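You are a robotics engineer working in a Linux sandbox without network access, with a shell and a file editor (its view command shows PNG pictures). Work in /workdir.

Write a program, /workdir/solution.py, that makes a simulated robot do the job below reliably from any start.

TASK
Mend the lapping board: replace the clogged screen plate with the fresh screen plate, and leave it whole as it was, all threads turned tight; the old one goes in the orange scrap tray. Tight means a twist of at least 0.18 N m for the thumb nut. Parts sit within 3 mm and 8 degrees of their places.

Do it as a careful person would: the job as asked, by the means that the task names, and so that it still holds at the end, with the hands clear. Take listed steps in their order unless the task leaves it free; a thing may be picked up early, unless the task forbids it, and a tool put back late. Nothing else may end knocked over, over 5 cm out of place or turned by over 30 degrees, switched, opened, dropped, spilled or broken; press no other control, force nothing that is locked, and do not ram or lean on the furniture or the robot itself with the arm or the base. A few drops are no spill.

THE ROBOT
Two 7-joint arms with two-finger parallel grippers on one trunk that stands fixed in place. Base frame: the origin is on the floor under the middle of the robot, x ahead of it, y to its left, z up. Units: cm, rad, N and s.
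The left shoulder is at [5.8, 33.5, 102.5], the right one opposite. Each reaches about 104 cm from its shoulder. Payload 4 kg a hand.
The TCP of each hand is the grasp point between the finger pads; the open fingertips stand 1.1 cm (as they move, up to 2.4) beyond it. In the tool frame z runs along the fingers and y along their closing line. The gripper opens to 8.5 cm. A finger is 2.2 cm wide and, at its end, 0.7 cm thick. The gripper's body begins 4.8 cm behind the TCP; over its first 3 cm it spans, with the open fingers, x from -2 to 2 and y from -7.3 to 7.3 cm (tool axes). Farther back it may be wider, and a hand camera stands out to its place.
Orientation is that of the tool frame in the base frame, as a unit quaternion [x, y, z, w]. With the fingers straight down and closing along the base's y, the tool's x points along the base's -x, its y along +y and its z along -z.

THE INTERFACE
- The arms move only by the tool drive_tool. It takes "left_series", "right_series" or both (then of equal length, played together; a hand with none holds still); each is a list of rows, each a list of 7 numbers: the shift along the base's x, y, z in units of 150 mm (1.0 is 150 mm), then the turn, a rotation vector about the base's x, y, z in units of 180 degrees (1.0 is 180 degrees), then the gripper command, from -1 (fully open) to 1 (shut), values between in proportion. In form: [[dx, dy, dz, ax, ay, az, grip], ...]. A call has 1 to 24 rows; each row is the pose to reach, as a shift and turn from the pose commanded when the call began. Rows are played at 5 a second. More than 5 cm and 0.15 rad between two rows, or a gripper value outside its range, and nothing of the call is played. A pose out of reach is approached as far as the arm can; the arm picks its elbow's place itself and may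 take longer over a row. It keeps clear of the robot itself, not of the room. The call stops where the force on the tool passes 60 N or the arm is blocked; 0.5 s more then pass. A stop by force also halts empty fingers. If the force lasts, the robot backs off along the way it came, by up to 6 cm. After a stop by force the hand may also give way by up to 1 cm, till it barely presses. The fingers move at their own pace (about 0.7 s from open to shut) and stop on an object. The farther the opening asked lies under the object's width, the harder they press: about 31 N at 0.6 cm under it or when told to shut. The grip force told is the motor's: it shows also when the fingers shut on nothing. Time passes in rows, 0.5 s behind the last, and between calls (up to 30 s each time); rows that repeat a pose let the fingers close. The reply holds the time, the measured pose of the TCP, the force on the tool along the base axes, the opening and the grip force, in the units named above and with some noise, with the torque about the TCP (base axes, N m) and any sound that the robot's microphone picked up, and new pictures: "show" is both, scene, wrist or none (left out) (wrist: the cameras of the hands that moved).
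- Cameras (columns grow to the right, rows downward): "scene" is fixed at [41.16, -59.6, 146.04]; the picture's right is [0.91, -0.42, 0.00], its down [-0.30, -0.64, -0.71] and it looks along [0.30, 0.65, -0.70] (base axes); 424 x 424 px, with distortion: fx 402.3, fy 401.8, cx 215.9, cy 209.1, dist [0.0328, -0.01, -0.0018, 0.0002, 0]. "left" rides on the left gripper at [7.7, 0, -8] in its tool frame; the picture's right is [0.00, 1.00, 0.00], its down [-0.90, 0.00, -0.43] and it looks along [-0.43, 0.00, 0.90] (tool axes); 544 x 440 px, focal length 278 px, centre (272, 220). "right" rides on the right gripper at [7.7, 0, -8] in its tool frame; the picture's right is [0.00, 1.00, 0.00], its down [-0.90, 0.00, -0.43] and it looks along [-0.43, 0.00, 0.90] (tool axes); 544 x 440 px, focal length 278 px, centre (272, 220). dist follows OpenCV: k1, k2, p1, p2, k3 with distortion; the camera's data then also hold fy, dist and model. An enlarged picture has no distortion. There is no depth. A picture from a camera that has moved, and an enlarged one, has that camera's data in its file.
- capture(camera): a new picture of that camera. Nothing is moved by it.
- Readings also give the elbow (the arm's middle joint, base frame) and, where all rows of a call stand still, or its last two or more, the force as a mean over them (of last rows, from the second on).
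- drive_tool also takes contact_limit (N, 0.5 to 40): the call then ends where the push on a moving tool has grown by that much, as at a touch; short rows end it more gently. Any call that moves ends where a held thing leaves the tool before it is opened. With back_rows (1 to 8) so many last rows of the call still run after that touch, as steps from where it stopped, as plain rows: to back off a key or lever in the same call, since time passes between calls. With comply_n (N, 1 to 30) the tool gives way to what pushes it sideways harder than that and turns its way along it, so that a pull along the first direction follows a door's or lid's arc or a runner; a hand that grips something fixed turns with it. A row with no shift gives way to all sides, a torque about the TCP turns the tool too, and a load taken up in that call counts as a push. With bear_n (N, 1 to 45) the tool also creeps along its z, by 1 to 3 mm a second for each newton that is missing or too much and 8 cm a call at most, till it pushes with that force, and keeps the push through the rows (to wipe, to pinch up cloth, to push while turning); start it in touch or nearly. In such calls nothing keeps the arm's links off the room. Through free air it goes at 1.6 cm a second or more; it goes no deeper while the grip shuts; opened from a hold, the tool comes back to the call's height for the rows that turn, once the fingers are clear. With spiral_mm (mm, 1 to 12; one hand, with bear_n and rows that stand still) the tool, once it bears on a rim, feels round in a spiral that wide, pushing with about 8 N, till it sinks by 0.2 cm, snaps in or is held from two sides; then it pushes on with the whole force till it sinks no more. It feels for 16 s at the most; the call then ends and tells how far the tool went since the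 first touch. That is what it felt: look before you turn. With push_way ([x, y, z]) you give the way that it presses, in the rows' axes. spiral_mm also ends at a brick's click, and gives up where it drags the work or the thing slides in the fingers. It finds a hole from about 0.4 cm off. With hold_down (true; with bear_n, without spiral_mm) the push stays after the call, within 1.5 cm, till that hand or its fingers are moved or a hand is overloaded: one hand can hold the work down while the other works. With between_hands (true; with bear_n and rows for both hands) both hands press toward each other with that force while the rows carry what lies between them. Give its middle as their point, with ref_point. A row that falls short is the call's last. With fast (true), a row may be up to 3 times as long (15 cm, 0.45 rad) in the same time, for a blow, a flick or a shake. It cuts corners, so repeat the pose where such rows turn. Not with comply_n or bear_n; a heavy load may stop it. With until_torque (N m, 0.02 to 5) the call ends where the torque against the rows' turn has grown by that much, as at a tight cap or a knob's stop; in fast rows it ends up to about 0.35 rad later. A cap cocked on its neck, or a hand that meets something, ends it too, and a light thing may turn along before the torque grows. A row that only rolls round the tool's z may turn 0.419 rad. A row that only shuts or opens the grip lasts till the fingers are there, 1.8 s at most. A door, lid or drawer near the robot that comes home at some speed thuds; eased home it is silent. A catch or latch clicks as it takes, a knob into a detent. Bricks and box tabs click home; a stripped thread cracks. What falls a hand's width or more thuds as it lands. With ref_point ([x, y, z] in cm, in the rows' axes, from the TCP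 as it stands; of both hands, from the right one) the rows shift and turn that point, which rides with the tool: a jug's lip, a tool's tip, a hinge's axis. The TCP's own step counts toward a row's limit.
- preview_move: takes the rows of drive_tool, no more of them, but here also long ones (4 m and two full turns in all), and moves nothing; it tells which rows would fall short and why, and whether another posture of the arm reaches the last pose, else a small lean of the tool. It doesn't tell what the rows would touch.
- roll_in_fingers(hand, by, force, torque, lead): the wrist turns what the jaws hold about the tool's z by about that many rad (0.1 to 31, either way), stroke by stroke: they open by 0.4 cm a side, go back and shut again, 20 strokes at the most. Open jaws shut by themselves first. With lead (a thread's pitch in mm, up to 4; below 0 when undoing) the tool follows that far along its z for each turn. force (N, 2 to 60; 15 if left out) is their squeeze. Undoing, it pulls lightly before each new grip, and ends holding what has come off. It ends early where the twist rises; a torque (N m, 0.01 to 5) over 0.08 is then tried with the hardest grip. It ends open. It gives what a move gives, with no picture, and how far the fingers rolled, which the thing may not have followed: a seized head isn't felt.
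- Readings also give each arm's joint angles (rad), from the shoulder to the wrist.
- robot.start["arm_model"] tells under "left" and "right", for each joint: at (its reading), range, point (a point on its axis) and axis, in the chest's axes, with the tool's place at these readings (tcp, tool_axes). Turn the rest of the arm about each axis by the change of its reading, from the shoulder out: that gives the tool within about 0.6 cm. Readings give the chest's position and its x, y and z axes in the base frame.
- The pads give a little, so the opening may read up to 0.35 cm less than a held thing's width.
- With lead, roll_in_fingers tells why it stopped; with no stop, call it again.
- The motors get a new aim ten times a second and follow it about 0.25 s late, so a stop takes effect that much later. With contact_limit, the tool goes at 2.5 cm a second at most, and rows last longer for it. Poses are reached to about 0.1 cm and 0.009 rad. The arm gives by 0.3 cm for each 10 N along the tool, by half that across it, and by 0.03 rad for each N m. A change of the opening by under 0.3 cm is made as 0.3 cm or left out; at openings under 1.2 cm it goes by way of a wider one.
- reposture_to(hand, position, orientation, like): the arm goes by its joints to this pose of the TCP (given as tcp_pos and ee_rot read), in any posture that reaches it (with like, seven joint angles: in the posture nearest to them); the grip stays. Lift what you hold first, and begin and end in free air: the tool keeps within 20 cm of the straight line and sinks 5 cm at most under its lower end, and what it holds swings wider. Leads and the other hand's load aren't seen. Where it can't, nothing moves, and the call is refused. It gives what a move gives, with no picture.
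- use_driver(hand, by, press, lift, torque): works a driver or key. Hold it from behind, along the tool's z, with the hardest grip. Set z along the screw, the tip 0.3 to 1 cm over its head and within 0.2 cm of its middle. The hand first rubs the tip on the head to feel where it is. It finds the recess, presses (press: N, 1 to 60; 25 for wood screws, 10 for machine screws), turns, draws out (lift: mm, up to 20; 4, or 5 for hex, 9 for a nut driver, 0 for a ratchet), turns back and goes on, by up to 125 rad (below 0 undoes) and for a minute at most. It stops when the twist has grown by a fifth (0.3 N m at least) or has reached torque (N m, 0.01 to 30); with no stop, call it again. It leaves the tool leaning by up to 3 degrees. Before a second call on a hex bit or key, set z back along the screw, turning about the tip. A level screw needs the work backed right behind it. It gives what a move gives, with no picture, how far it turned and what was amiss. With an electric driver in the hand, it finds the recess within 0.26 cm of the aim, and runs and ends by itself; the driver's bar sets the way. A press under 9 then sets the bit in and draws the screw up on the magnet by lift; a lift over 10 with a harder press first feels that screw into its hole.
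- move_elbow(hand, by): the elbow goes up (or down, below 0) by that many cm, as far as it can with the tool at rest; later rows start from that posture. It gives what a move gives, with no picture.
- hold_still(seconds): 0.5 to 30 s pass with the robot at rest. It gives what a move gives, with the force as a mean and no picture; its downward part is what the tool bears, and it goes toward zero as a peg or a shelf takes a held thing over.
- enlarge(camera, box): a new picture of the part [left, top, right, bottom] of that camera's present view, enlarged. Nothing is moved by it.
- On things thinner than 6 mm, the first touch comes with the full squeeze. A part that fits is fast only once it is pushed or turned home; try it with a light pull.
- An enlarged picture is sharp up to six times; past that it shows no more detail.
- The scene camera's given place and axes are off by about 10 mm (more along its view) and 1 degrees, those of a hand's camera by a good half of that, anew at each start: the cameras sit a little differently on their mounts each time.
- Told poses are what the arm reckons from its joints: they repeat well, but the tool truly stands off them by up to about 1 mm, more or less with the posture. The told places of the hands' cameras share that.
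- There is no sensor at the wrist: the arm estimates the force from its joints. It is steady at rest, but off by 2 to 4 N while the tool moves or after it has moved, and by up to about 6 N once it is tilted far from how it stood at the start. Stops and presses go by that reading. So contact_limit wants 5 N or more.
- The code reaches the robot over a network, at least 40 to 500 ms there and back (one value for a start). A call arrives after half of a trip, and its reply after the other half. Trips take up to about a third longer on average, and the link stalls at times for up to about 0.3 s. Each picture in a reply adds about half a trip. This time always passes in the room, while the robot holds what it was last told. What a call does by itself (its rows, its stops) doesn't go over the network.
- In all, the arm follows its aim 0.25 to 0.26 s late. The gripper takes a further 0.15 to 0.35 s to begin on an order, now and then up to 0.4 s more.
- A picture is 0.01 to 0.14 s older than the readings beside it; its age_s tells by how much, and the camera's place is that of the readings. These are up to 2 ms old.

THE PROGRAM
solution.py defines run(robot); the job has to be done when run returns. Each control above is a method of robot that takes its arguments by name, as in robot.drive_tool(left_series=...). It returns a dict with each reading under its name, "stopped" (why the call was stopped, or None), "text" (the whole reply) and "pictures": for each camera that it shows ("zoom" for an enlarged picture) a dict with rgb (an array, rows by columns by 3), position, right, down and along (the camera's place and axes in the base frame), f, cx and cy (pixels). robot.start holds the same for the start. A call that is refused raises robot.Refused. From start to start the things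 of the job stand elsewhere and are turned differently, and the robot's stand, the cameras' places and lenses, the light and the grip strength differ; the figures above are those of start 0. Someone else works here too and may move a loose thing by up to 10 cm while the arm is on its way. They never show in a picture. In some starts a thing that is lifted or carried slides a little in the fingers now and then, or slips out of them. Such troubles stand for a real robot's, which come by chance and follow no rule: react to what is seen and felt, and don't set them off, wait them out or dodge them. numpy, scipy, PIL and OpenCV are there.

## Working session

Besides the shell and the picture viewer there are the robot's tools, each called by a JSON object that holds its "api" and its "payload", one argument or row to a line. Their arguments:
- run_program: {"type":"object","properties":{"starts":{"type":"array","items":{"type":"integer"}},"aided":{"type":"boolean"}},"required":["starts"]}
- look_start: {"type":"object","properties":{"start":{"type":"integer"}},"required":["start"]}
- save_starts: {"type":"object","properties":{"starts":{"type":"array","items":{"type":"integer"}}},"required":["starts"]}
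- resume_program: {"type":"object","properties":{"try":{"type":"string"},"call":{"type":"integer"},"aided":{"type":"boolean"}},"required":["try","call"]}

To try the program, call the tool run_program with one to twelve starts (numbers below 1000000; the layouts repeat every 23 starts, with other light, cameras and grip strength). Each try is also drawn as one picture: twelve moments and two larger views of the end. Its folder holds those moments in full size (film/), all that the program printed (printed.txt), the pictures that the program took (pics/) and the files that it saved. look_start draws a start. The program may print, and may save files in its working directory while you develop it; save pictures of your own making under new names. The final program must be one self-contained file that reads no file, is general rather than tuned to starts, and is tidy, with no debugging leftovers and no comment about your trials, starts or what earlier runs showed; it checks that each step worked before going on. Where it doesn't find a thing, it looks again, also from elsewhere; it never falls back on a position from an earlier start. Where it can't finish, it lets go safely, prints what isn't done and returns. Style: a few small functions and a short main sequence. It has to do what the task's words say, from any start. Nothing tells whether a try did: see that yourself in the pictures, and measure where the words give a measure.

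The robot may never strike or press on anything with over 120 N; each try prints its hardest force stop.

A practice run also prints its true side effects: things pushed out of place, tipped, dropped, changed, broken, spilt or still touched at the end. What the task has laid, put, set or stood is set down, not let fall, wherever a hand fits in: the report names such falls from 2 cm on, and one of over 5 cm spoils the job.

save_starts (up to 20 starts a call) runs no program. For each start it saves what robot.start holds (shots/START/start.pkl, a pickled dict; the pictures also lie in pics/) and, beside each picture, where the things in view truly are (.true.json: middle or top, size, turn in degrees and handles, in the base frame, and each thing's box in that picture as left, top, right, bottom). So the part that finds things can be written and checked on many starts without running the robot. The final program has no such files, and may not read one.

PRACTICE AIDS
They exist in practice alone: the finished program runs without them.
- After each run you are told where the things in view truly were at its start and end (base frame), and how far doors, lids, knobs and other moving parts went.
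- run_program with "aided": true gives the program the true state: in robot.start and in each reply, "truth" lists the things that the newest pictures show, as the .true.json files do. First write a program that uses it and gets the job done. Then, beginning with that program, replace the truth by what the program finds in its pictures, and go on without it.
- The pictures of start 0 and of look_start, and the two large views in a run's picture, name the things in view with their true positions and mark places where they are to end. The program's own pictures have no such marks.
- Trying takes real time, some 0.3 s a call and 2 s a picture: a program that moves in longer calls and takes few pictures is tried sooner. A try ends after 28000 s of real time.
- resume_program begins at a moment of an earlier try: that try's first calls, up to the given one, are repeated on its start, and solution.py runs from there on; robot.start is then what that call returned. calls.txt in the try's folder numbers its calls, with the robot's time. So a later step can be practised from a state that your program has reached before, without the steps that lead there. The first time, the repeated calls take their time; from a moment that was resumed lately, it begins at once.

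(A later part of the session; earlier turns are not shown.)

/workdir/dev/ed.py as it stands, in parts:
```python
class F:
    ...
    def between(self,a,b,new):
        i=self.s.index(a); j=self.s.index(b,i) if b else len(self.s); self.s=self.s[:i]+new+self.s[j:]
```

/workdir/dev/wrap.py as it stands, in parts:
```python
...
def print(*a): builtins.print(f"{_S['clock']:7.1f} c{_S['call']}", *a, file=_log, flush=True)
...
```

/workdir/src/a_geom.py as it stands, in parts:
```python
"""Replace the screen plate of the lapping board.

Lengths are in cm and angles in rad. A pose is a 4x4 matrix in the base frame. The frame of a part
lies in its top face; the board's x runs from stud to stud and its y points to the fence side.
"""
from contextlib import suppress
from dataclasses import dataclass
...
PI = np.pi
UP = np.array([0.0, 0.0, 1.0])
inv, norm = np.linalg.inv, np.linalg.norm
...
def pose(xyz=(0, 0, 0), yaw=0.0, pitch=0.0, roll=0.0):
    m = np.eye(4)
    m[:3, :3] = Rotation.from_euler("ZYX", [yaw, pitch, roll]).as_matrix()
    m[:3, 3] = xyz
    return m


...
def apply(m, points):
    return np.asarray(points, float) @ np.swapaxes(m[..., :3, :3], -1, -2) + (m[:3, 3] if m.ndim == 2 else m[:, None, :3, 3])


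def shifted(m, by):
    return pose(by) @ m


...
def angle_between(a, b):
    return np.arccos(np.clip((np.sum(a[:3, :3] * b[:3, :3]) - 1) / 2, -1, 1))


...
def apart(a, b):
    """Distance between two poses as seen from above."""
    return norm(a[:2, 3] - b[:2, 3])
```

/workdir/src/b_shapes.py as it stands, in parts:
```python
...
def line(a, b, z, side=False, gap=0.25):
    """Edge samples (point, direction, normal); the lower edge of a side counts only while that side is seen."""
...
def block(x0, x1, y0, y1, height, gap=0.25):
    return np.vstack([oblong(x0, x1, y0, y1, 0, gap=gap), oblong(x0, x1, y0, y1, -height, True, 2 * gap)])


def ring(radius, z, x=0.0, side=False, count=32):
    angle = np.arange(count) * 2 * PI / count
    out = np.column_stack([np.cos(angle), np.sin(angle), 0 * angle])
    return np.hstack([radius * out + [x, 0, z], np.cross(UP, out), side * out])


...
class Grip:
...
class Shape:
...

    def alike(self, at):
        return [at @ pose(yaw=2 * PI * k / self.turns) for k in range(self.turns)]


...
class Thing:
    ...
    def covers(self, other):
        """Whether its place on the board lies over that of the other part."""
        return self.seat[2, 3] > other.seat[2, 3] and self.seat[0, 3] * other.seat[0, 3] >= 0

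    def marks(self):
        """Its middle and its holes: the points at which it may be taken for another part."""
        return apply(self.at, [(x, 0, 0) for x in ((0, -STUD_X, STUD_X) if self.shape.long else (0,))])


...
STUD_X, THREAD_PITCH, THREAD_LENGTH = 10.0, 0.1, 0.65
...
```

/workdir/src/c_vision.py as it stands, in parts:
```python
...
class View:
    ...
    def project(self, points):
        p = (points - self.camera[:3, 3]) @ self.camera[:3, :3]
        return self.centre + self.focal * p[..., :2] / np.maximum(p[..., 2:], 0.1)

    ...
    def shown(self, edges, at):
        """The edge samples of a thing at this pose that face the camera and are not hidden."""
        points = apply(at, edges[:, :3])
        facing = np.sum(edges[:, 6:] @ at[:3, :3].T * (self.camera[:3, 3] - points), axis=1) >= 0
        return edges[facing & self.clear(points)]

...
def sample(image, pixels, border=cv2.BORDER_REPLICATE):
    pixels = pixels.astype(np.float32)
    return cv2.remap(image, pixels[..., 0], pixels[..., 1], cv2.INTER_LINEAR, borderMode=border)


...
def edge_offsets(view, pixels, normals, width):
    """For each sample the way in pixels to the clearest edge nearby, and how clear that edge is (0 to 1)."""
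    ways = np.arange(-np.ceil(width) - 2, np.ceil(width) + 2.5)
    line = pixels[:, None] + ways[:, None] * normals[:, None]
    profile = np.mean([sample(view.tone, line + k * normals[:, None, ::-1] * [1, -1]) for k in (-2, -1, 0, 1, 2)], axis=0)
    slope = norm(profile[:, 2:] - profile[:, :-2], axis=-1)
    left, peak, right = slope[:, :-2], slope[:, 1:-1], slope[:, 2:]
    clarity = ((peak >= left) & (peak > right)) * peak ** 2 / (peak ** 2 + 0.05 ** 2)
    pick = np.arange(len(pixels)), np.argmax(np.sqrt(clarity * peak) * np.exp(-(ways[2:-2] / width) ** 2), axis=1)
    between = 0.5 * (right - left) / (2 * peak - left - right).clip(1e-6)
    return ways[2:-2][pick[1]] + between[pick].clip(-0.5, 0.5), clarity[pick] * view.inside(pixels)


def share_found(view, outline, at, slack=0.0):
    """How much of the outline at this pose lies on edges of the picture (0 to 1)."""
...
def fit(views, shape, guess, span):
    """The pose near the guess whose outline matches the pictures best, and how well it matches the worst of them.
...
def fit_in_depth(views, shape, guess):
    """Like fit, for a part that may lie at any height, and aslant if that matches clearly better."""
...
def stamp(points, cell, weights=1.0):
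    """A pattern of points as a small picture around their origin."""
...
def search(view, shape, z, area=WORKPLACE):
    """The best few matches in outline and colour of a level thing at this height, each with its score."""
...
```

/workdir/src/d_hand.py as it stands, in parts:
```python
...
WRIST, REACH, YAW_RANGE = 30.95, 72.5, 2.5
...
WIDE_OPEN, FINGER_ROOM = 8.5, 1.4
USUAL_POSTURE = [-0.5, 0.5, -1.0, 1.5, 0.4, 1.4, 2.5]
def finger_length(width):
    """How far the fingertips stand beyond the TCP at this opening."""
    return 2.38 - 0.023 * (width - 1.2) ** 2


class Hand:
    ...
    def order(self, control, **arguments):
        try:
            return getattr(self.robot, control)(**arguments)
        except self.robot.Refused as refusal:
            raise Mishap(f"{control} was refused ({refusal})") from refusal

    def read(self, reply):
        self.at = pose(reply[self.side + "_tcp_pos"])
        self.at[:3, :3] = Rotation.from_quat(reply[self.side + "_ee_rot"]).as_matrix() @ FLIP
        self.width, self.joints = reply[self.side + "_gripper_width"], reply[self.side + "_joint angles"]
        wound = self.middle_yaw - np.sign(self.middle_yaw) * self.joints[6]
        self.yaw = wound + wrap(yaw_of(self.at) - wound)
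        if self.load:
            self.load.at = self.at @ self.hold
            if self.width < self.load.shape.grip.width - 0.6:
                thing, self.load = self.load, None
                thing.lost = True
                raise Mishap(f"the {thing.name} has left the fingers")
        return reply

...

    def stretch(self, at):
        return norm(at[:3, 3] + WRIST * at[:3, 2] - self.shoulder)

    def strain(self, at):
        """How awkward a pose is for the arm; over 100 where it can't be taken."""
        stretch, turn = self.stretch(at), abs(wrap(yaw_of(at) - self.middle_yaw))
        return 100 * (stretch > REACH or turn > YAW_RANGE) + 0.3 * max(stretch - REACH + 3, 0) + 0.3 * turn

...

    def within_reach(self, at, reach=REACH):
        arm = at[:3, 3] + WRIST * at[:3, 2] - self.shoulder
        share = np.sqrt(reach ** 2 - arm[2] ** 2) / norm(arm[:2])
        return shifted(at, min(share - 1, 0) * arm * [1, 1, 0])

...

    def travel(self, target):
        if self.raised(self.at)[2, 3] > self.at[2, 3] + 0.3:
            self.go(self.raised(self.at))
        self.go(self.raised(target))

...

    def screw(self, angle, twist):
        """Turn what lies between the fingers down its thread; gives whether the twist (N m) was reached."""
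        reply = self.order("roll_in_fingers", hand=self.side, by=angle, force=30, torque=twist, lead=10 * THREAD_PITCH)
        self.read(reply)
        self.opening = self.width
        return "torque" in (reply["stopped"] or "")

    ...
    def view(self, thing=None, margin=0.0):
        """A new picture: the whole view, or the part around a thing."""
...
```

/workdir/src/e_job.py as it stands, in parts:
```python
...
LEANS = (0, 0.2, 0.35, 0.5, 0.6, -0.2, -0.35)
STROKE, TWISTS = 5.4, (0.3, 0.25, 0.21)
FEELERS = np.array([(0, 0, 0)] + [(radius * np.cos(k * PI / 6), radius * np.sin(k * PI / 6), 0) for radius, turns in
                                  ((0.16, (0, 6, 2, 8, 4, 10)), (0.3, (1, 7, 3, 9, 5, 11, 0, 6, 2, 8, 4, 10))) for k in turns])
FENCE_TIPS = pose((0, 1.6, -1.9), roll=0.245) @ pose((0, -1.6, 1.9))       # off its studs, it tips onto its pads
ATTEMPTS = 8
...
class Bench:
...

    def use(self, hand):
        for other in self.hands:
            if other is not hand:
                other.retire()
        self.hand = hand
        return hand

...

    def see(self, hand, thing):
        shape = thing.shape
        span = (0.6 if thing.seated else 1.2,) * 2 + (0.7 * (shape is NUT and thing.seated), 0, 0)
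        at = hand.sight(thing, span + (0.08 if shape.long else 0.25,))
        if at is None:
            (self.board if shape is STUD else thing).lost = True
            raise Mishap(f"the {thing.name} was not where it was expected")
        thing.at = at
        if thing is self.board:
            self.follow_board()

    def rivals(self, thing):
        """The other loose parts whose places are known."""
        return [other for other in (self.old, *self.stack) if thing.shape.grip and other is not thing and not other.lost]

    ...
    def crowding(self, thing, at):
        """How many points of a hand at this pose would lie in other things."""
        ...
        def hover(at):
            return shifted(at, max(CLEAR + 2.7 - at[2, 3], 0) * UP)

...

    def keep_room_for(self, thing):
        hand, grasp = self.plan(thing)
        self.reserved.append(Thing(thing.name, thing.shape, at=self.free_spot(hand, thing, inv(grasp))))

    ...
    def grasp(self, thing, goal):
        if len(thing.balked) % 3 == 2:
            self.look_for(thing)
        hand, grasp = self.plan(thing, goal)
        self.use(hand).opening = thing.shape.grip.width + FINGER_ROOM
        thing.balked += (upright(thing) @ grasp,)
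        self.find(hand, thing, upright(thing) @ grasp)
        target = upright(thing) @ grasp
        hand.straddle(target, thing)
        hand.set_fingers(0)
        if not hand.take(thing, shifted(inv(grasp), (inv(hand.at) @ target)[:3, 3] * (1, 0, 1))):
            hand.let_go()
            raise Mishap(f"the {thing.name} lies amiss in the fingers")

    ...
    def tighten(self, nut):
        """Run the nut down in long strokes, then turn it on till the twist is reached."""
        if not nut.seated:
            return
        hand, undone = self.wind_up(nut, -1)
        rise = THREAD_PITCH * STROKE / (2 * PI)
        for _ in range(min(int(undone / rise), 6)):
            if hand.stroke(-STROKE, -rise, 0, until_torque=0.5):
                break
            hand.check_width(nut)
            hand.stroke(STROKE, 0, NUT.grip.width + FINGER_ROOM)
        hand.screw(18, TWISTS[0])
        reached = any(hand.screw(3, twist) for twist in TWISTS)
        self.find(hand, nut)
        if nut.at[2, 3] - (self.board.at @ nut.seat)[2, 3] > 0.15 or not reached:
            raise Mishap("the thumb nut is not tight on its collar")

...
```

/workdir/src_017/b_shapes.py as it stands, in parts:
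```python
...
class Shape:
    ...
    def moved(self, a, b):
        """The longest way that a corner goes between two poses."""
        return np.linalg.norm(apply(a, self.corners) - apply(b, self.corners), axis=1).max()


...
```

View /workdir/runs/025_start148/film.png

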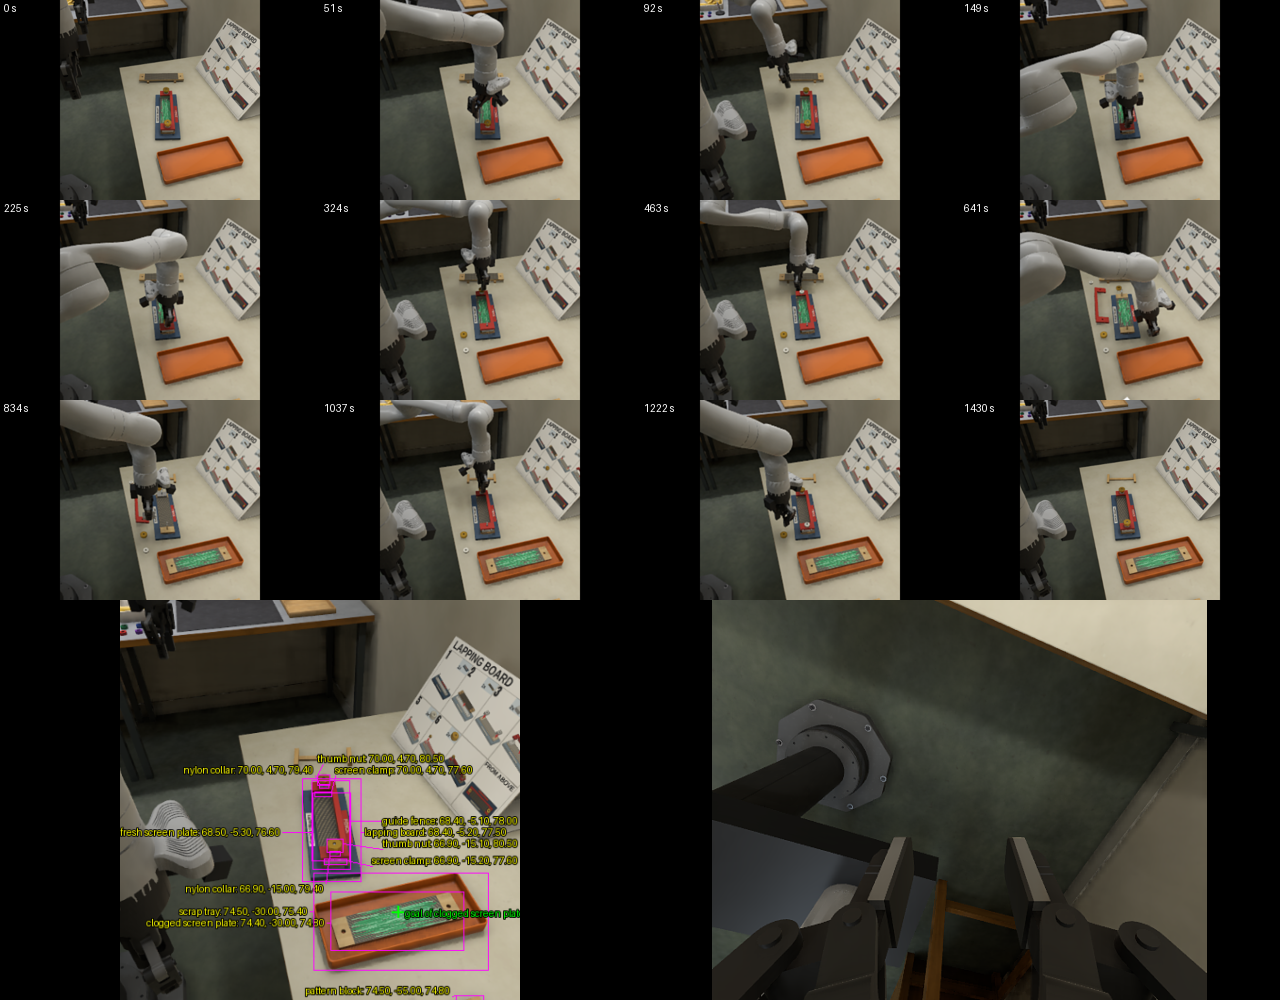

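```bash
cd /workdir && python3 - <<'E'
import glob,re
for d in sorted(glob.glob('runs/01[0-7]_*')+glob.glob('runs/02[2-9]_*')):
    try: L=open(d+'/log.txt').read().split('\n')
    except: continue
    for i,l in enumerate(L):
        if 'has left the fingers' in l:
            tk=next((x for x in L[i::-1] if '->' in x and 'gf' in x),'')
            step=next((x for x in L[i::-1] if re.search('PARK|MOUNT|SCRAP',x)),'')
            nxt=next((x for x in L[i:] if 'plan' in x),''); j=L.index(nxt) if nxt else i
            fits=[x for x in L[i:j] if '*' in x]
            m=re.search(r'\[([^\]]*)\]',tk); s=re.search(r'stop \w+ \[([^\]]*)\]',L[i-1])
            print(d[5:],step.split(None,2)[2][:32],'| took',m and m[1],'| slip',s and s[1],'|',re.sub(r'd=.*','',fits[-1].split(None,3)[3]) if fits else '')
E
```

```text
017_start88 MOUNT ['fresh screen plate', 0.0 | took 70.46, 31.31, 77.08 | slip 70.52, 31.3, 80.18 | 
022_start100 PARK ['screen clamp'] | took 58.11, -3.59, 79.48 | slip 58.13, -3.62, 83.93 | CLAMP* 0.92 [58.11, -3.55, 78.16] [175.0, 0.8, 0.4] 
022_start100 MOUNT ['guide fence'] | took 70.14, 10.72, 76.83 | slip 70.11, 10.66, 84.99 | FENCE* 0.46 [58.73, 8.74, 75.68] [-93.3, -7.5, -1.3] 
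022_start100 MOUNT ['screen clamp'] | took 58.04, -3.61, 79.48 | slip 58.08, -3.67, 83.84 | CLAMP* 0.89 [58.13, -3.49, 78.12] [176.2, 0.3, -0.0] 
022_start103 MOUNT ['guide fence'] | took 54.21, 15.55, 76.86 | slip 54.21, 15.55, 82.46 | FENCE* 0.76 [57.67, 16.63, 75.33] [85.1, -0.6, 15.5] 
022_start104 MOUNT ['nylon collar'] | took 62.5, 33.94, 76.45 | slip 62.47, 33.98, 84.72 | COLLAR* 0.61 [62.6, 34.1, 74.69] [3.9, -0.3, 1.0] 
022_start95 PARK ['screen clamp'] | took 65.6, -2.26, 79.47 | slip 65.57, -2.32, 82.35 | CLAMP* 0.86 [65.43, -2.32, 78.0] [167.5, 0.6, 0.2] 
022_start95 MOUNT ['screen clamp'] | took 69.87, 17.23, 79.48 | slip 69.79, 17.22, 82.56 | CLAMP* 0.76 [69.79, 17.26, 78.15] [167.9, 0.8, 0.1] 
022_start97 MOUNT ['guide fence'] | took 54.57, -0.32, 76.83 | slip 54.65, -0.29, 82.64 | FENCE* 0.71 [57.73, -2.12, 75.41] [89.2, 0.4, 15.0] 
023_start118 PARK ['screen clamp'] | took 65.6, -2.18, 79.47 | slip 65.68, -2.17, 83.68 | CLAMP* 0.80 [65.56, -2.39, 78.19] [167.0, 1.3, 0.3] 
023_start118 MOUNT ['screen clamp'] | took 76.09, -5.62, 76.65 | slip 76.11, -5.55, 79.51 | CLAMP* 0.88 [76.57, -5.76, 75.02] [27.8, 0.4, 0.0] 
023_start122 MOUNT ['screen clamp'] | took 52.12, 32.88, 76.41 | slip 52.12, 32.9, 80.86 | CLAMP* 0.92 [52.28, 33.0, 75.02] [173.6, 0.8, 0.5] 
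023_start129 PARK ['guide fence'] | took 72.19, 0.34, 79.93 | slip 72.21, 0.35, 84.59 | FENCE* 0.67 [69.79, 1.79, 78.94] [-84.6, -0.8, 1.4] 
024_start129 MOUNT ['guide fence'] | took 54.51, 3.69, 77.05 | slip 54.43, 3.69, 80.66 | FENCE* 0.77 [57.13, 2.71, 75.33] [98.4, 0.4, 13.9] 
025_start137 SCRAP ['clogged screen plate'] | took 66.89, 9.7, 78.05 | slip 66.87, 9.71, 80.55 | OLD_PLATE* 0.69 [66.7, 9.14, 77.0] [73.1, 0.2, 0.3] 
025_start139 PARK ['guide fence'] | took 69.65, 11.31, 79.85 | slip 69.68, 11.32, 82.09 | FENCE* 0.69 [67.67, 8.6, 78.93] [-85.1, -0.1, -0.2] 
025_start139 SCRAP ['clogged screen plate'] | took 67.7, 8.93, 77.95 | slip 67.73, 9.04, 82.03 | OLD_PLATE* 0.59 [67.55, 8.66, 76.93] [95.0, 0.2, 0.2] 
025_start140 MOUNT ['screen clamp'] | took 76.63, 30.36, 76.67 | slip 76.68, 30.35, 78.86 | CLAMP* 0.96 [77.23, 30.54, 75.07] [18.3, -0.5, -0.9] 
025_start140 MOUNT ['screen clamp'] | took 69.76, -4.88, 76.63 | slip 69.76, -4.83, 83.63 | CLAMP* 0.73 [71.77, -5.87, 75.16] [44.2, -0.3, -0.9] 
```

```bash
cd /workdir && grep -n "left the fingers" runs/022_start100/log.txt; awk '/guide fence has left/{f=1} f' runs/022_start100/log.txt | grep -v "FENCE [0-9]" | cut -c1-170 | awk 'NR<=8 || /search|plan|Trying|MOUNT|TAKE|PARK/' | head -30; python3 - <<'E'
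import cv2,glob,numpy as np
fs=sorted(glob.glob('runs/022_start100/film/*'))
print(fs[-4:])
cv2.imwrite('m.png',np.hstack([cv2.resize(cv2.imread(f),None,fx=1.3,fy=1.3) for f in fs[-5:-2]]))
E
```

```text
135:  469.2 c187 Trying again: the screen clamp has left the fingers.
459: 1179.8 c596 Trying again: the guide fence has left the fingers.
624: 1348.6 c683 Trying again: the screen clamp has left the fingers.
 1179.8 c596 Trying again: the guide fence has left the fingers.
 1179.8 c596 LET_GO []
 1181.3 c597   -> [70.1, 10.66, 85.0] [-98.3, 0.1, 0.2]
 1181.3 c597 LOOK_FOR ['guide fence']
 1185.0 c599   search23 FENCE z=76.4 [(0.55, [66.6, 8.8]), (0.16, [69.5, -17.9]), (0.16, [71.2, 12.3]), (0.15, [71.5, 6.0]), (0.14, [60.9, 9.4])] 0.9s
 1185.0 c599   search24 FENCE z=79.0 [(0.38, [67.2, 9.7]), (0.19, [70.7, -17.9]), (0.14, [67.5, 4.0]), (0.13, [61.8, 6.5])] 0.9s
 1191.3 c603   fit230 FENCE* 0.42 [66.8, 8.86, 75.79] [-87.3, 0.0, 0.0] d=[0.05, 0.25, 0.1] [0.0, 0.0, -0.1] 
 1191.3 c603   fit231 FENCE* 0.42 [66.79, 8.85, 75.7] [-87.3, 0.0, 0.0] d=[0.01, -0.01, -0.09] [0.0, 0.0, -0.0] 
 1222.4 c619 MOUNT ['guide fence']
 1222.4 c619   plan guide fence left [1.68, 2.2, 1.01] [180.0, 20.1, 0.0] 0.0s
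 1241.5 c627 Trying again: the fingers met something above the guide fence.
 1241.5 c627 MOUNT ['guide fence']
 1241.5 c627   plan guide fence left [-1.68, 2.2, 1.01] [0.0, 20.1, 0.0] 0.0s
 1250.6 c631 Trying again: the guide fence was not where it was expected.
 1254.7 c633   search25 FENCE z=76.4 [(0.47, [66.4, 9.0]), (0.15, [66.7, 14.8]), (0.15, [71.3, 6.1]), (0.14, [66.1, -17.4])] 0.9s
 1254.7 c633   search26 FENCE z=79.0 [(0.32, [65.8, 8.1]), (0.17, [66.1, 13.9]), (0.15, [67.2, -15.7]), (0.13, [60.3, 6.7]), (0.13, [70.7, 5.3])] 0.9s
 1261.1 c637 MOUNT ['guide fence']
 1261.1 c637   plan guide fence left [2.5, 2.2, 1.28] [180.0, 0.0, 0.0] 0.0s
 1280.2 c645 TAKE ['guide fence', '[2.59, 2.2, -1.44] [-180.0, 0.0, 0.0]']
 1289.9 c651 PARK ['guide fence']
 1322.4 c668   search27 CLAMP z=75.7 [(0.63, [57.9, -3.6]), (0.51, [59.3, -20.2]), (0.46, [70.1, -2.0])] 0.4s
 1322.4 c668   search28 CLAMP z=78.2 [(0.76, [58.1, -3.6]), (0.53, [69.1, -2.3]), (0.51, [59.4, -18.1]), (0.49, [59.5, 16.4])] 0.4s
 1327.7 c672 MOUNT ['screen clamp']
 1327.7 c672   plan screen clamp right [0.0, 0.0, 1.27] [180.0, 0.0, 0.0] 0.0s
 1345.2 c681 TAKE ['screen clamp', '[-0.01, 0.0, -1.28] [-180.0, 0.0, 0.0]']
 1348.6 c683 Trying again: the screen clamp has left the fingers.
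 1352.9 c687   search29 CLAMP z=75.7 [(0.61, [57.9, -3.5]), (0.51, [59.4, -19.6]), (0.46, [69.4, -2.0])] 0.4s
 1352.9 c687   search30 CLAMP z=78.2 [(0.76, [58.2, -3.5]), (0.53, [69.1, -2.3]), (0.53, [59.4, -18.2]), (0.47, [59.5, 16.4])] 0.4s
 1358.2 c691 MOUNT ['screen clamp']
 1358.2 c691   plan screen clamp right [-1.31, 0.0, 1.49] [180.0, 34.4, 0.0] 0.0s
['runs/022_start100/film/08_954s.png', 'runs/022_start100/film/09_1121s.png', 'runs/022_start100/film/10_1381s.png', 'runs/022_start100/film/11_1604s.png']
```

View /workdir/m.png

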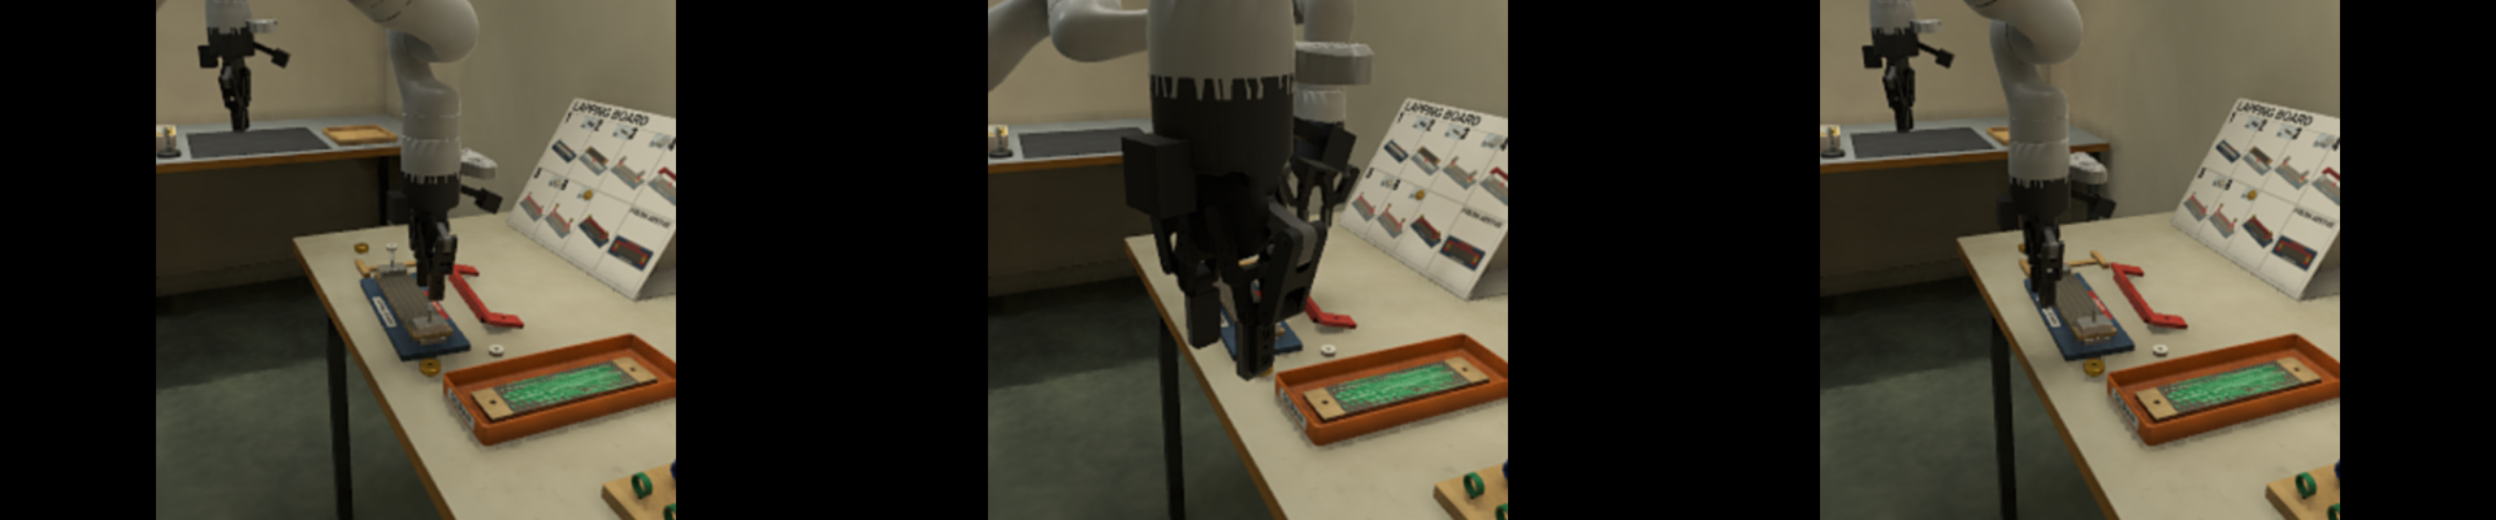

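```bash
cd /workdir && rm -rf src_025 && cp -r src src_025 && for f in src/*.py; do awk -v f=$f 'length>120{print f":"NR": "$0}' $f; done; python3 -m pyflakes clean.py; python3 -m pycodestyle --max-line-length=120 clean.py 2>&1 | grep -v E501 | head
```

```text
src/a_geom.py:48:     return np.asarray(points, float) @ np.swapaxes(m[..., :3, :3], -1, -2) + (m[:3, 3] if m.ndim == 2 else m[:, None, :3, 3])
src/b_shapes.py:103: CLAMP = Shape((4.4, 2.8, 1.2), 2, [block(-2.16, 2.16, -1.38, 1.38, 1.2, 0.12), ring(0.4, 0)], grip=Grip(2.8, 1.05, 1.05),
src/c_vision.py:97:     profile = np.mean([sample(view.tone, line + k * normals[:, None, ::-1] * [1, -1]) for k in (-2, -1, 0, 1, 2)], axis=0)
src/c_vision.py:119:     return any(len(view.shown(edges, at)) > 15 and share_found(view, edges, at, 0.12) < 0.35 for edges in shape.telltales)
src/c_vision.py:136:             change[free] = np.linalg.solve(motion.T * weight @ motion + np.diag(prior), motion.T @ (weight * offsets) - prior * off)
src/c_vision.py:151:     return max(((at, min(share_found(view, shape.edges, at) for view in views)) for at in poses), key=lambda result: result[1])
src/c_vision.py:219:             return cv2.filter2D(layer, -1, stamp(apply(pose(yaw=yaw), local), cell, weights), borderType=cv2.BORDER_CONSTANT)
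src/d_hand.py:91:         rows = [[*map(float, np.divide(step, [15, 15, 15, PI, PI, PI])), 1 - 2 * self.opening / WIDE_OPEN] for step in steps]
src/d_hand.py:120:             self.read(self.order("reposture_to", hand=self.side, position=place, orientation=[0, 1, 0, 0], like=USUAL_POSTURE))
src/d_hand.py:206:             self.travel(shifted(self.at, max(90 - self.at[2, 3], 0) * UP - 0.15 * (self.at[:3, 3] - self.shoulder) * [1, 1, 0]))
src/d_hand.py:212:         own = [((-2, -7.3, 4.8), (2, 7.3, 15)), ((-1.2, half, tip), (1.2, half + 1.3, 2)), ((-1.2, -half - 1.3, tip), (1.2, -half, 2)),
src/d_hand.py:224:             local = np.vstack([thing.shape.edges[:, :3] + margin * np.array([x, y, 0]) for x in (-1, 1) for y in (-1, 1)])
src/e_job.py:8:                                   ((0.16, (0, 6, 2, 8, 4, 10)), (0.3, (1, 7, 3, 9, 5, 11, 0, 6, 2, 8, 4, 10))) for k in turns])
src/e_job.py:29:     return pose((0, grip.y, 0), yaw) @ pose((shift - grip.shift, 0, -depth), pitch=lean) @ pose(finger_length(grip.width) * UP)
src/e_job.py:53:         self.stack = [self.fresh, *self.clamps, self.fence, self.collars[0], self.nuts[0], self.collars[1], self.nuts[1]]
src/e_job.py:131:         for turn, offset in ((0, (7.7, 0, 9)), (0, (8, 3, 13)), (-1.4, (2, 0, 5)), (0, (2, 0, 4.5)), (1.4, (2, 0, 4.5))):
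src/e_job.py:180:         return [other for other in (self.old, *self.stack) if thing.shape.grip and other is not thing and not other.lost]
src/e_job.py:186:         known = [mark for other in self.rivals(thing) if not (other.seated and thing.covers(other)) for mark in other.marks()]
src/e_job.py:190:             if apart(at, middle) < radius and all(norm(view.project(mark) - view.project(at[:3, 3])) > 12 for mark in known):
src/e_job.py:205:         at, score = fit_in_depth(views, shape, sighting.at) if loose else fit(views[1:], shape, sighting.at, (0.4, 0.4, 0, 0, 0, 0.03))
src/e_job.py:257:         for hand, k, lean, shift in product([hand for hand in self.hands if hand.calibrated], range(ends), LEANS, (0, 0.5, -0.5)):
src/e_job.py:266:                 cost += min((hand.strain(hover(alike @ grasp)) for alike in goals), default=0) + 2 * self.crowding(thing, at)
src/e_job.py:267:                 cost += sum(3 * np.exp(-4 * angle_between(at, other) ** 2) for other in thing.balked if apart(at, other) < 3)
src/e_job.py:277:         taken = [other for other in self.things if other is not thing] + [spot for spot in self.reserved if spot.name != thing.name]
python3.13: No module named pycodestyle
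python3.13: No module named pyflakes
```

```bash
cd /workdir && cat > /tmp/e.py <<'E'
from ed import F
with F('src/a_geom.py') as r:
    r('''    return np.asarray(points, float) @ np.swapaxes(m[..., :3, :3], -1, -2) + (m[:3, 3] if m.ndim == 2 else m[:, None, :3, 3])''',
      '''    """The points, moved by one pose or by each of several."""
    shift = m[:3, 3] if m.ndim == 2 else m[:, None, :3, 3]
    return np.asarray(points, float) @ np.swapaxes(m[..., :3, :3], -1, -2) + shift''')
    r('''"""Replace the screen plate of the lapping board.

''','''"""Replace the screen plate of the lapping board.

Nuts, collars, fence and clamps are laid on the table, the clogged plate goes into the tray, and the board
is built up again on the fresh plate. The hand cameras measure each part before and after it is moved.

''')
with F('src/b_shapes.py') as r:
    r('''CLAMP = Shape((4.4, 2.8, 1.2), 2, [block(-2.16, 2.16, -1.38, 1.38, 1.2, 0.12), ring(0.4, 0)], grip=Grip(2.8, 1.05, 1.05),
              telltales=[line((x, -1.38), (x, 1.38), 0, gap=0.12) for x in (-2.16, 2.16)])''',
      '''CLAMP = Shape((4.4, 2.8, 1.2), 2, [block(-2.16, 2.16, -1.38, 1.38, 1.2, 0.12), ring(0.4, 0)],
              grip=Grip(2.8, 1.05, 1.05), telltales=[line((x, -1.38), (x, 1.38), 0, gap=0.12) for x in (-2.16, 2.16)])''')
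    r('''    def alike(self, at):
''','''    def alike(self, at):
        """The poses in which it looks the same as in this one."""
''')
with F('src/c_vision.py') as r:
    r('''    line = pixels[:, None] + ways[:, None] * normals[:, None]
    profile = np.mean([sample(view.tone, line + k * normals[:, None, ::-1] * [1, -1]) for k in (-2, -1, 0, 1, 2)], axis=0)
''','''    across, along = pixels[:, None] + ways[:, None] * normals[:, None], normals[:, None, ::-1] * [1, -1]
    profile = np.mean([sample(view.tone, across + k * along) for k in (-2, -1, 0, 1, 2)], axis=0)
''')
    r('''    return any(len(view.shown(edges, at)) > 15 and share_found(view, edges, at, 0.12) < 0.35 for edges in shape.telltales)''',
      '''    in_view = [edges for edges in shape.telltales if len(view.shown(edges, at)) > 15]
    return any(share_found(view, edges, at, 0.12) < 0.35 for edges in in_view)''')
    r('''            change[free] = np.linalg.solve(motion.T * weight @ motion + np.diag(prior), motion.T @ (weight * offsets) - prior * off)''',
      '''            pull = motion.T @ (weight * offsets) - prior * off
            change[free] = np.linalg.solve(motion.T * weight @ motion + np.diag(prior), pull)''')
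    r('''    return max(((at, min(share_found(view, shape.edges, at) for view in views)) for at in poses), key=lambda result: result[1])''',
      '''    scores = [min(share_found(view, shape.edges, at) for view in views) for at in poses]
    return poses[np.argmax(scores)], max(scores)''')
    r('''            return cv2.filter2D(layer, -1, stamp(apply(pose(yaw=yaw), local), cell, weights), borderType=cv2.BORDER_CONSTANT)''',
      '''            pattern = stamp(apply(pose(yaw=yaw), local), cell, weights)
            return cv2.filter2D(layer, -1, pattern, borderType=cv2.BORDER_CONSTANT)''')
with F('src/d_hand.py') as r:
    r('''        rows = [[*map(float, np.divide(step, [15, 15, 15, PI, PI, PI])), 1 - 2 * self.opening / WIDE_OPEN] for step in steps]''',
      '''        grip = 1 - 2 * self.opening / WIDE_OPEN
        rows = [[*map(float, np.divide(step, [15, 15, 15, PI, PI, PI])), grip] for step in steps]''')
    r('''            self.read(self.order("reposture_to", hand=self.side, position=place, orientation=[0, 1, 0, 0], like=USUAL_POSTURE))''',
      '''            self.read(self.order("reposture_to", hand=self.side, position=place, orientation=[0, 1, 0, 0],
                                 like=USUAL_POSTURE))''')
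    r('''            self.travel(shifted(self.at, max(90 - self.at[2, 3], 0) * UP - 0.15 * (self.at[:3, 3] - self.shoulder) * [1, 1, 0]))''',
      '''            back = 0.15 * (self.shoulder - self.at[:3, 3]) * [1, 1, 0]
            self.travel(shifted(self.at, back + max(90 - self.at[2, 3], 0) * UP))''')
    r('''        own = [((-2, -7.3, 4.8), (2, 7.3, 15)), ((-1.2, half, tip), (1.2, half + 1.3, 2)), ((-1.2, -half - 1.3, tip), (1.2, -half, 2)),
''','''        own = [((-2, -7.3, 4.8), (2, 7.3, 15)),
               ((-1.2, half, tip), (1.2, half + 1.3, 2)), ((-1.2, -half - 1.3, tip), (1.2, -half, 2)),
''')
    r('''            local = np.vstack([thing.shape.edges[:, :3] + margin * np.array([x, y, 0]) for x in (-1, 1) for y in (-1, 1)])''',
      '''            local = np.vstack([thing.shape.edges[:, :3] + (x, y, 0) for x, y in product((-margin, margin), repeat=2)])''')
    r('''    def read(self, reply):
''','''    def read(self, reply):
        """Take over the readings of a reply, and notice when the load is gone."""
''')
    r('''    def stretch(self, at):
''','''    def stretch(self, at):
        """Distance from the shoulder to the wrist."""
''')
    r('''    def within_reach(self, at, reach=REACH):
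''','''    def within_reach(self, at, reach=REACH):
        """The pose, drawn toward the shoulder as far as it has to be."""
''')
    r('''    def travel(self, target):
''','''    def travel(self, target):
        """Rise clear of everything and go to above the target."""
''')
    r('''    def screw(self, angle, twist):
        """Turn what lies between the fingers down its thread; gives whether the twist (N m) was reached."""
        reply = self.order("roll_in_fingers", hand=self.side, by=angle, force=30, torque=twist, lead=10 * THREAD_PITCH)''',
      '''    def screw(self, angle, torque):
        """Turn what lies between the fingers down its thread; gives whether the torque (N m) was reached."""
        reply = self.order("roll_in_fingers", hand=self.side, by=angle, force=30, torque=torque, lead=10 * THREAD_PITCH)''')
with F('src/e_job.py') as r:
    r.between('STROKE, TWISTS','FENCE_TIPS','''STROKE, TORQUES = 5.4, (0.3, 0.25, 0.21)
FEELERS = np.array([(0, 0, 0)] + [(radius * np.cos(hour * PI / 6), radius * np.sin(hour * PI / 6), 0)
                                  for radius, hours in ((0.16, (0, 6, 2, 8, 4, 10)),
                                                        (0.3, (1, 7, 3, 9, 5, 11, 0, 6, 2, 8, 4, 10)))
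                                  for hour in hours])
''')
    r('''        hand.screw(18, TWISTS[0])
        reached = any(hand.screw(3, twist) for twist in TWISTS)''','''        hand.screw(18, TORQUES[0])
        reached = any(hand.screw(3, torque) for torque in TORQUES)''')
    r('''    return pose((0, grip.y, 0), yaw) @ pose((shift - grip.shift, 0, -depth), pitch=lean) @ pose(finger_length(grip.width) * UP)''',
      '''    tips = pose((0, grip.y, 0), yaw) @ pose((shift - grip.shift, 0, -depth), pitch=lean)
    return tips @ pose(finger_length(grip.width) * UP)''')
    r('''        self.stack = [self.fresh, *self.clamps, self.fence, self.collars[0], self.nuts[0], self.collars[1], self.nuts[1]]''',
      '''        self.stack = [self.fresh, *self.clamps, self.fence,
                      self.collars[0], self.nuts[0], self.collars[1], self.nuts[1]]''')
    r('''        for turn, offset in ((0, (7.7, 0, 9)), (0, (8, 3, 13)), (-1.4, (2, 0, 5)), (0, (2, 0, 4.5)), (1.4, (2, 0, 4.5))):''',
      '''        for turn, *offset in ((0, 7.7, 0, 9), (0, 8, 3, 13), (-1.4, 2, 0, 5), (0, 2, 0, 4.5), (1.4, 2, 0, 4.5)):''')
    r('''        return [other for other in (self.old, *self.stack) if thing.shape.grip and other is not thing and not other.lost]''',
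      '''        parts = (self.old, *self.stack) if thing.shape.grip else ()
        return [other for other in parts if other is not thing and not other.lost]''')
    r('''        known = [mark for other in self.rivals(thing) if not (other.seated and thing.covers(other)) for mark in other.marks()]''',
      '''        rivals = [other for other in self.rivals(thing) if not (other.seated and thing.covers(other))]
        known = [view.project(mark) for other in rivals for mark in other.marks()]''')
    r('''            if apart(at, middle) < radius and all(norm(view.project(mark) - view.project(at[:3, 3])) > 12 for mark in known):
                known.append(at[:3, 3])''','''            pixel = view.project(at[:3, 3])
            if apart(at, middle) < radius and all(norm(pixel - other) > 12 for other in known):
                known.append(pixel)''')
    r('''        at, score = fit_in_depth(views, shape, sighting.at) if loose else fit(views[1:], shape, sighting.at, (0.4, 0.4, 0, 0, 0, 0.03))''',
      '''        if loose:
            at, score = fit_in_depth(views, shape, sighting.at)
        else:
            at, score = fit(views[1:], shape, sighting.at, (0.4, 0.4, 0, 0, 0, 0.03))''')
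    r('''        for hand, k, lean, shift in product([hand for hand in self.hands if hand.calibrated], range(ends), LEANS, (0, 0.5, -0.5)):''',
      '''        hands = [hand for hand in self.hands if hand.calibrated]
        for hand, k, lean, shift in product(hands, range(ends), LEANS, (0, 0.5, -0.5)):''')
    r('''                cost += min((hand.strain(hover(alike @ grasp)) for alike in goals), default=0) + 2 * self.crowding(thing, at)
                cost += sum(3 * np.exp(-4 * angle_between(at, other) ** 2) for other in thing.balked if apart(at, other) < 3)''',
      '''                failed = [angle_between(at, other) for other in thing.balked if apart(at, other) < 3]
                cost += min((hand.strain(hover(alike @ grasp)) for alike in goals), default=0)
                cost += 2 * self.crowding(thing, at) + sum(3 * np.exp(-4 * angle ** 2) for angle in failed)''')
    r('''        taken = [other for other in self.things if other is not thing] + [spot for spot in self.reserved if spot.name != thing.name]
        for other in taken:''','''        taken = [other for other in self.things if other is not thing]
        for other in taken + [spot for spot in self.reserved if spot.name != thing.name]:''')
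    r('''        if len(thing.balked) % 3 == 2:
''','''        """Shut the fingers on the thing; each new attempt takes another grasp, and every third a new search."""
        if len(thing.balked) in (3, 6):
''')
    r('''    def see(self, hand, thing):
''','''    def see(self, hand, thing):
        """Measure the thing from where the hand is."""
''')
    r('''    def use(self, hand):
''','''    def use(self, hand):
        """Take the other hand out of the way of this one."""
''')
    r('''    def keep_room_for(self, thing):
''','''    def keep_room_for(self, thing):
        """Keep a spot on the table free for a large part that comes off later."""
''')
    r('''"""Run the nut down in long strokes, then turn it on till the twist is reached."""''','''"""Run the nut down in long strokes, then turn it on till the torque is reached."""''')
E
PYTHONPATH=dev python3 /tmp/e.py; dev/build.sh; awk 'length>120{print NR": "$0}' solution.py; python3 - <<'E'
import ast,builtins
src=open('/workdir/solution.py').read(); t=ast.parse(src)
names={n.id for n in ast.walk(t) if isinstance(n,ast.Name) and isinstance(n.ctx,ast.Load)}|{n.attr for n in ast.walk(t) if isinstance(n,ast.Attribute)}
defs={n.name for n in ast.walk(t) if isinstance(n,(ast.FunctionDef,ast.ClassDef))}|{n.id for n in ast.walk(t) if isinstance(n,ast.Name) and isinstance(n.ctx,ast.Store)}
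print('unused',defs-names)
args={a.arg for n in ast.walk(t) if isinstance(n,ast.arguments) for a in n.args+([n.vararg] if n.vararg else [])+([n.kwarg] if n.kwarg else [])}
imp={a.asname or a.name for n in ast.walk(t) if isinstance(n,(ast.Import,ast.ImportFrom)) for a in n.names}|{n.name for n in ast.walk(t) if isinstance(n,ast.ExceptHandler)}
print('undefined',{n.id for n in ast.walk(t) if isinstance(n,ast.Name)}-defs-args-imp-set(dir(builtins)))
E
diff <(cat src_025/*.py) solution.py | grep -c '^[<>]'; grep -n -i -E "start [0-9]|trial|earlier|debug|run [0-9]" solution.py
```

```text
1249 clean.py
unused {'__post_init__', 'run', '__init__', '_'}
undefined set()
108
```

```bash
cd /workdir && cmp clean.py solution.py && md5sum solution.py
```

```text
3e1b4a2482193d418b88a2d9c50af5f0  solution.py
```

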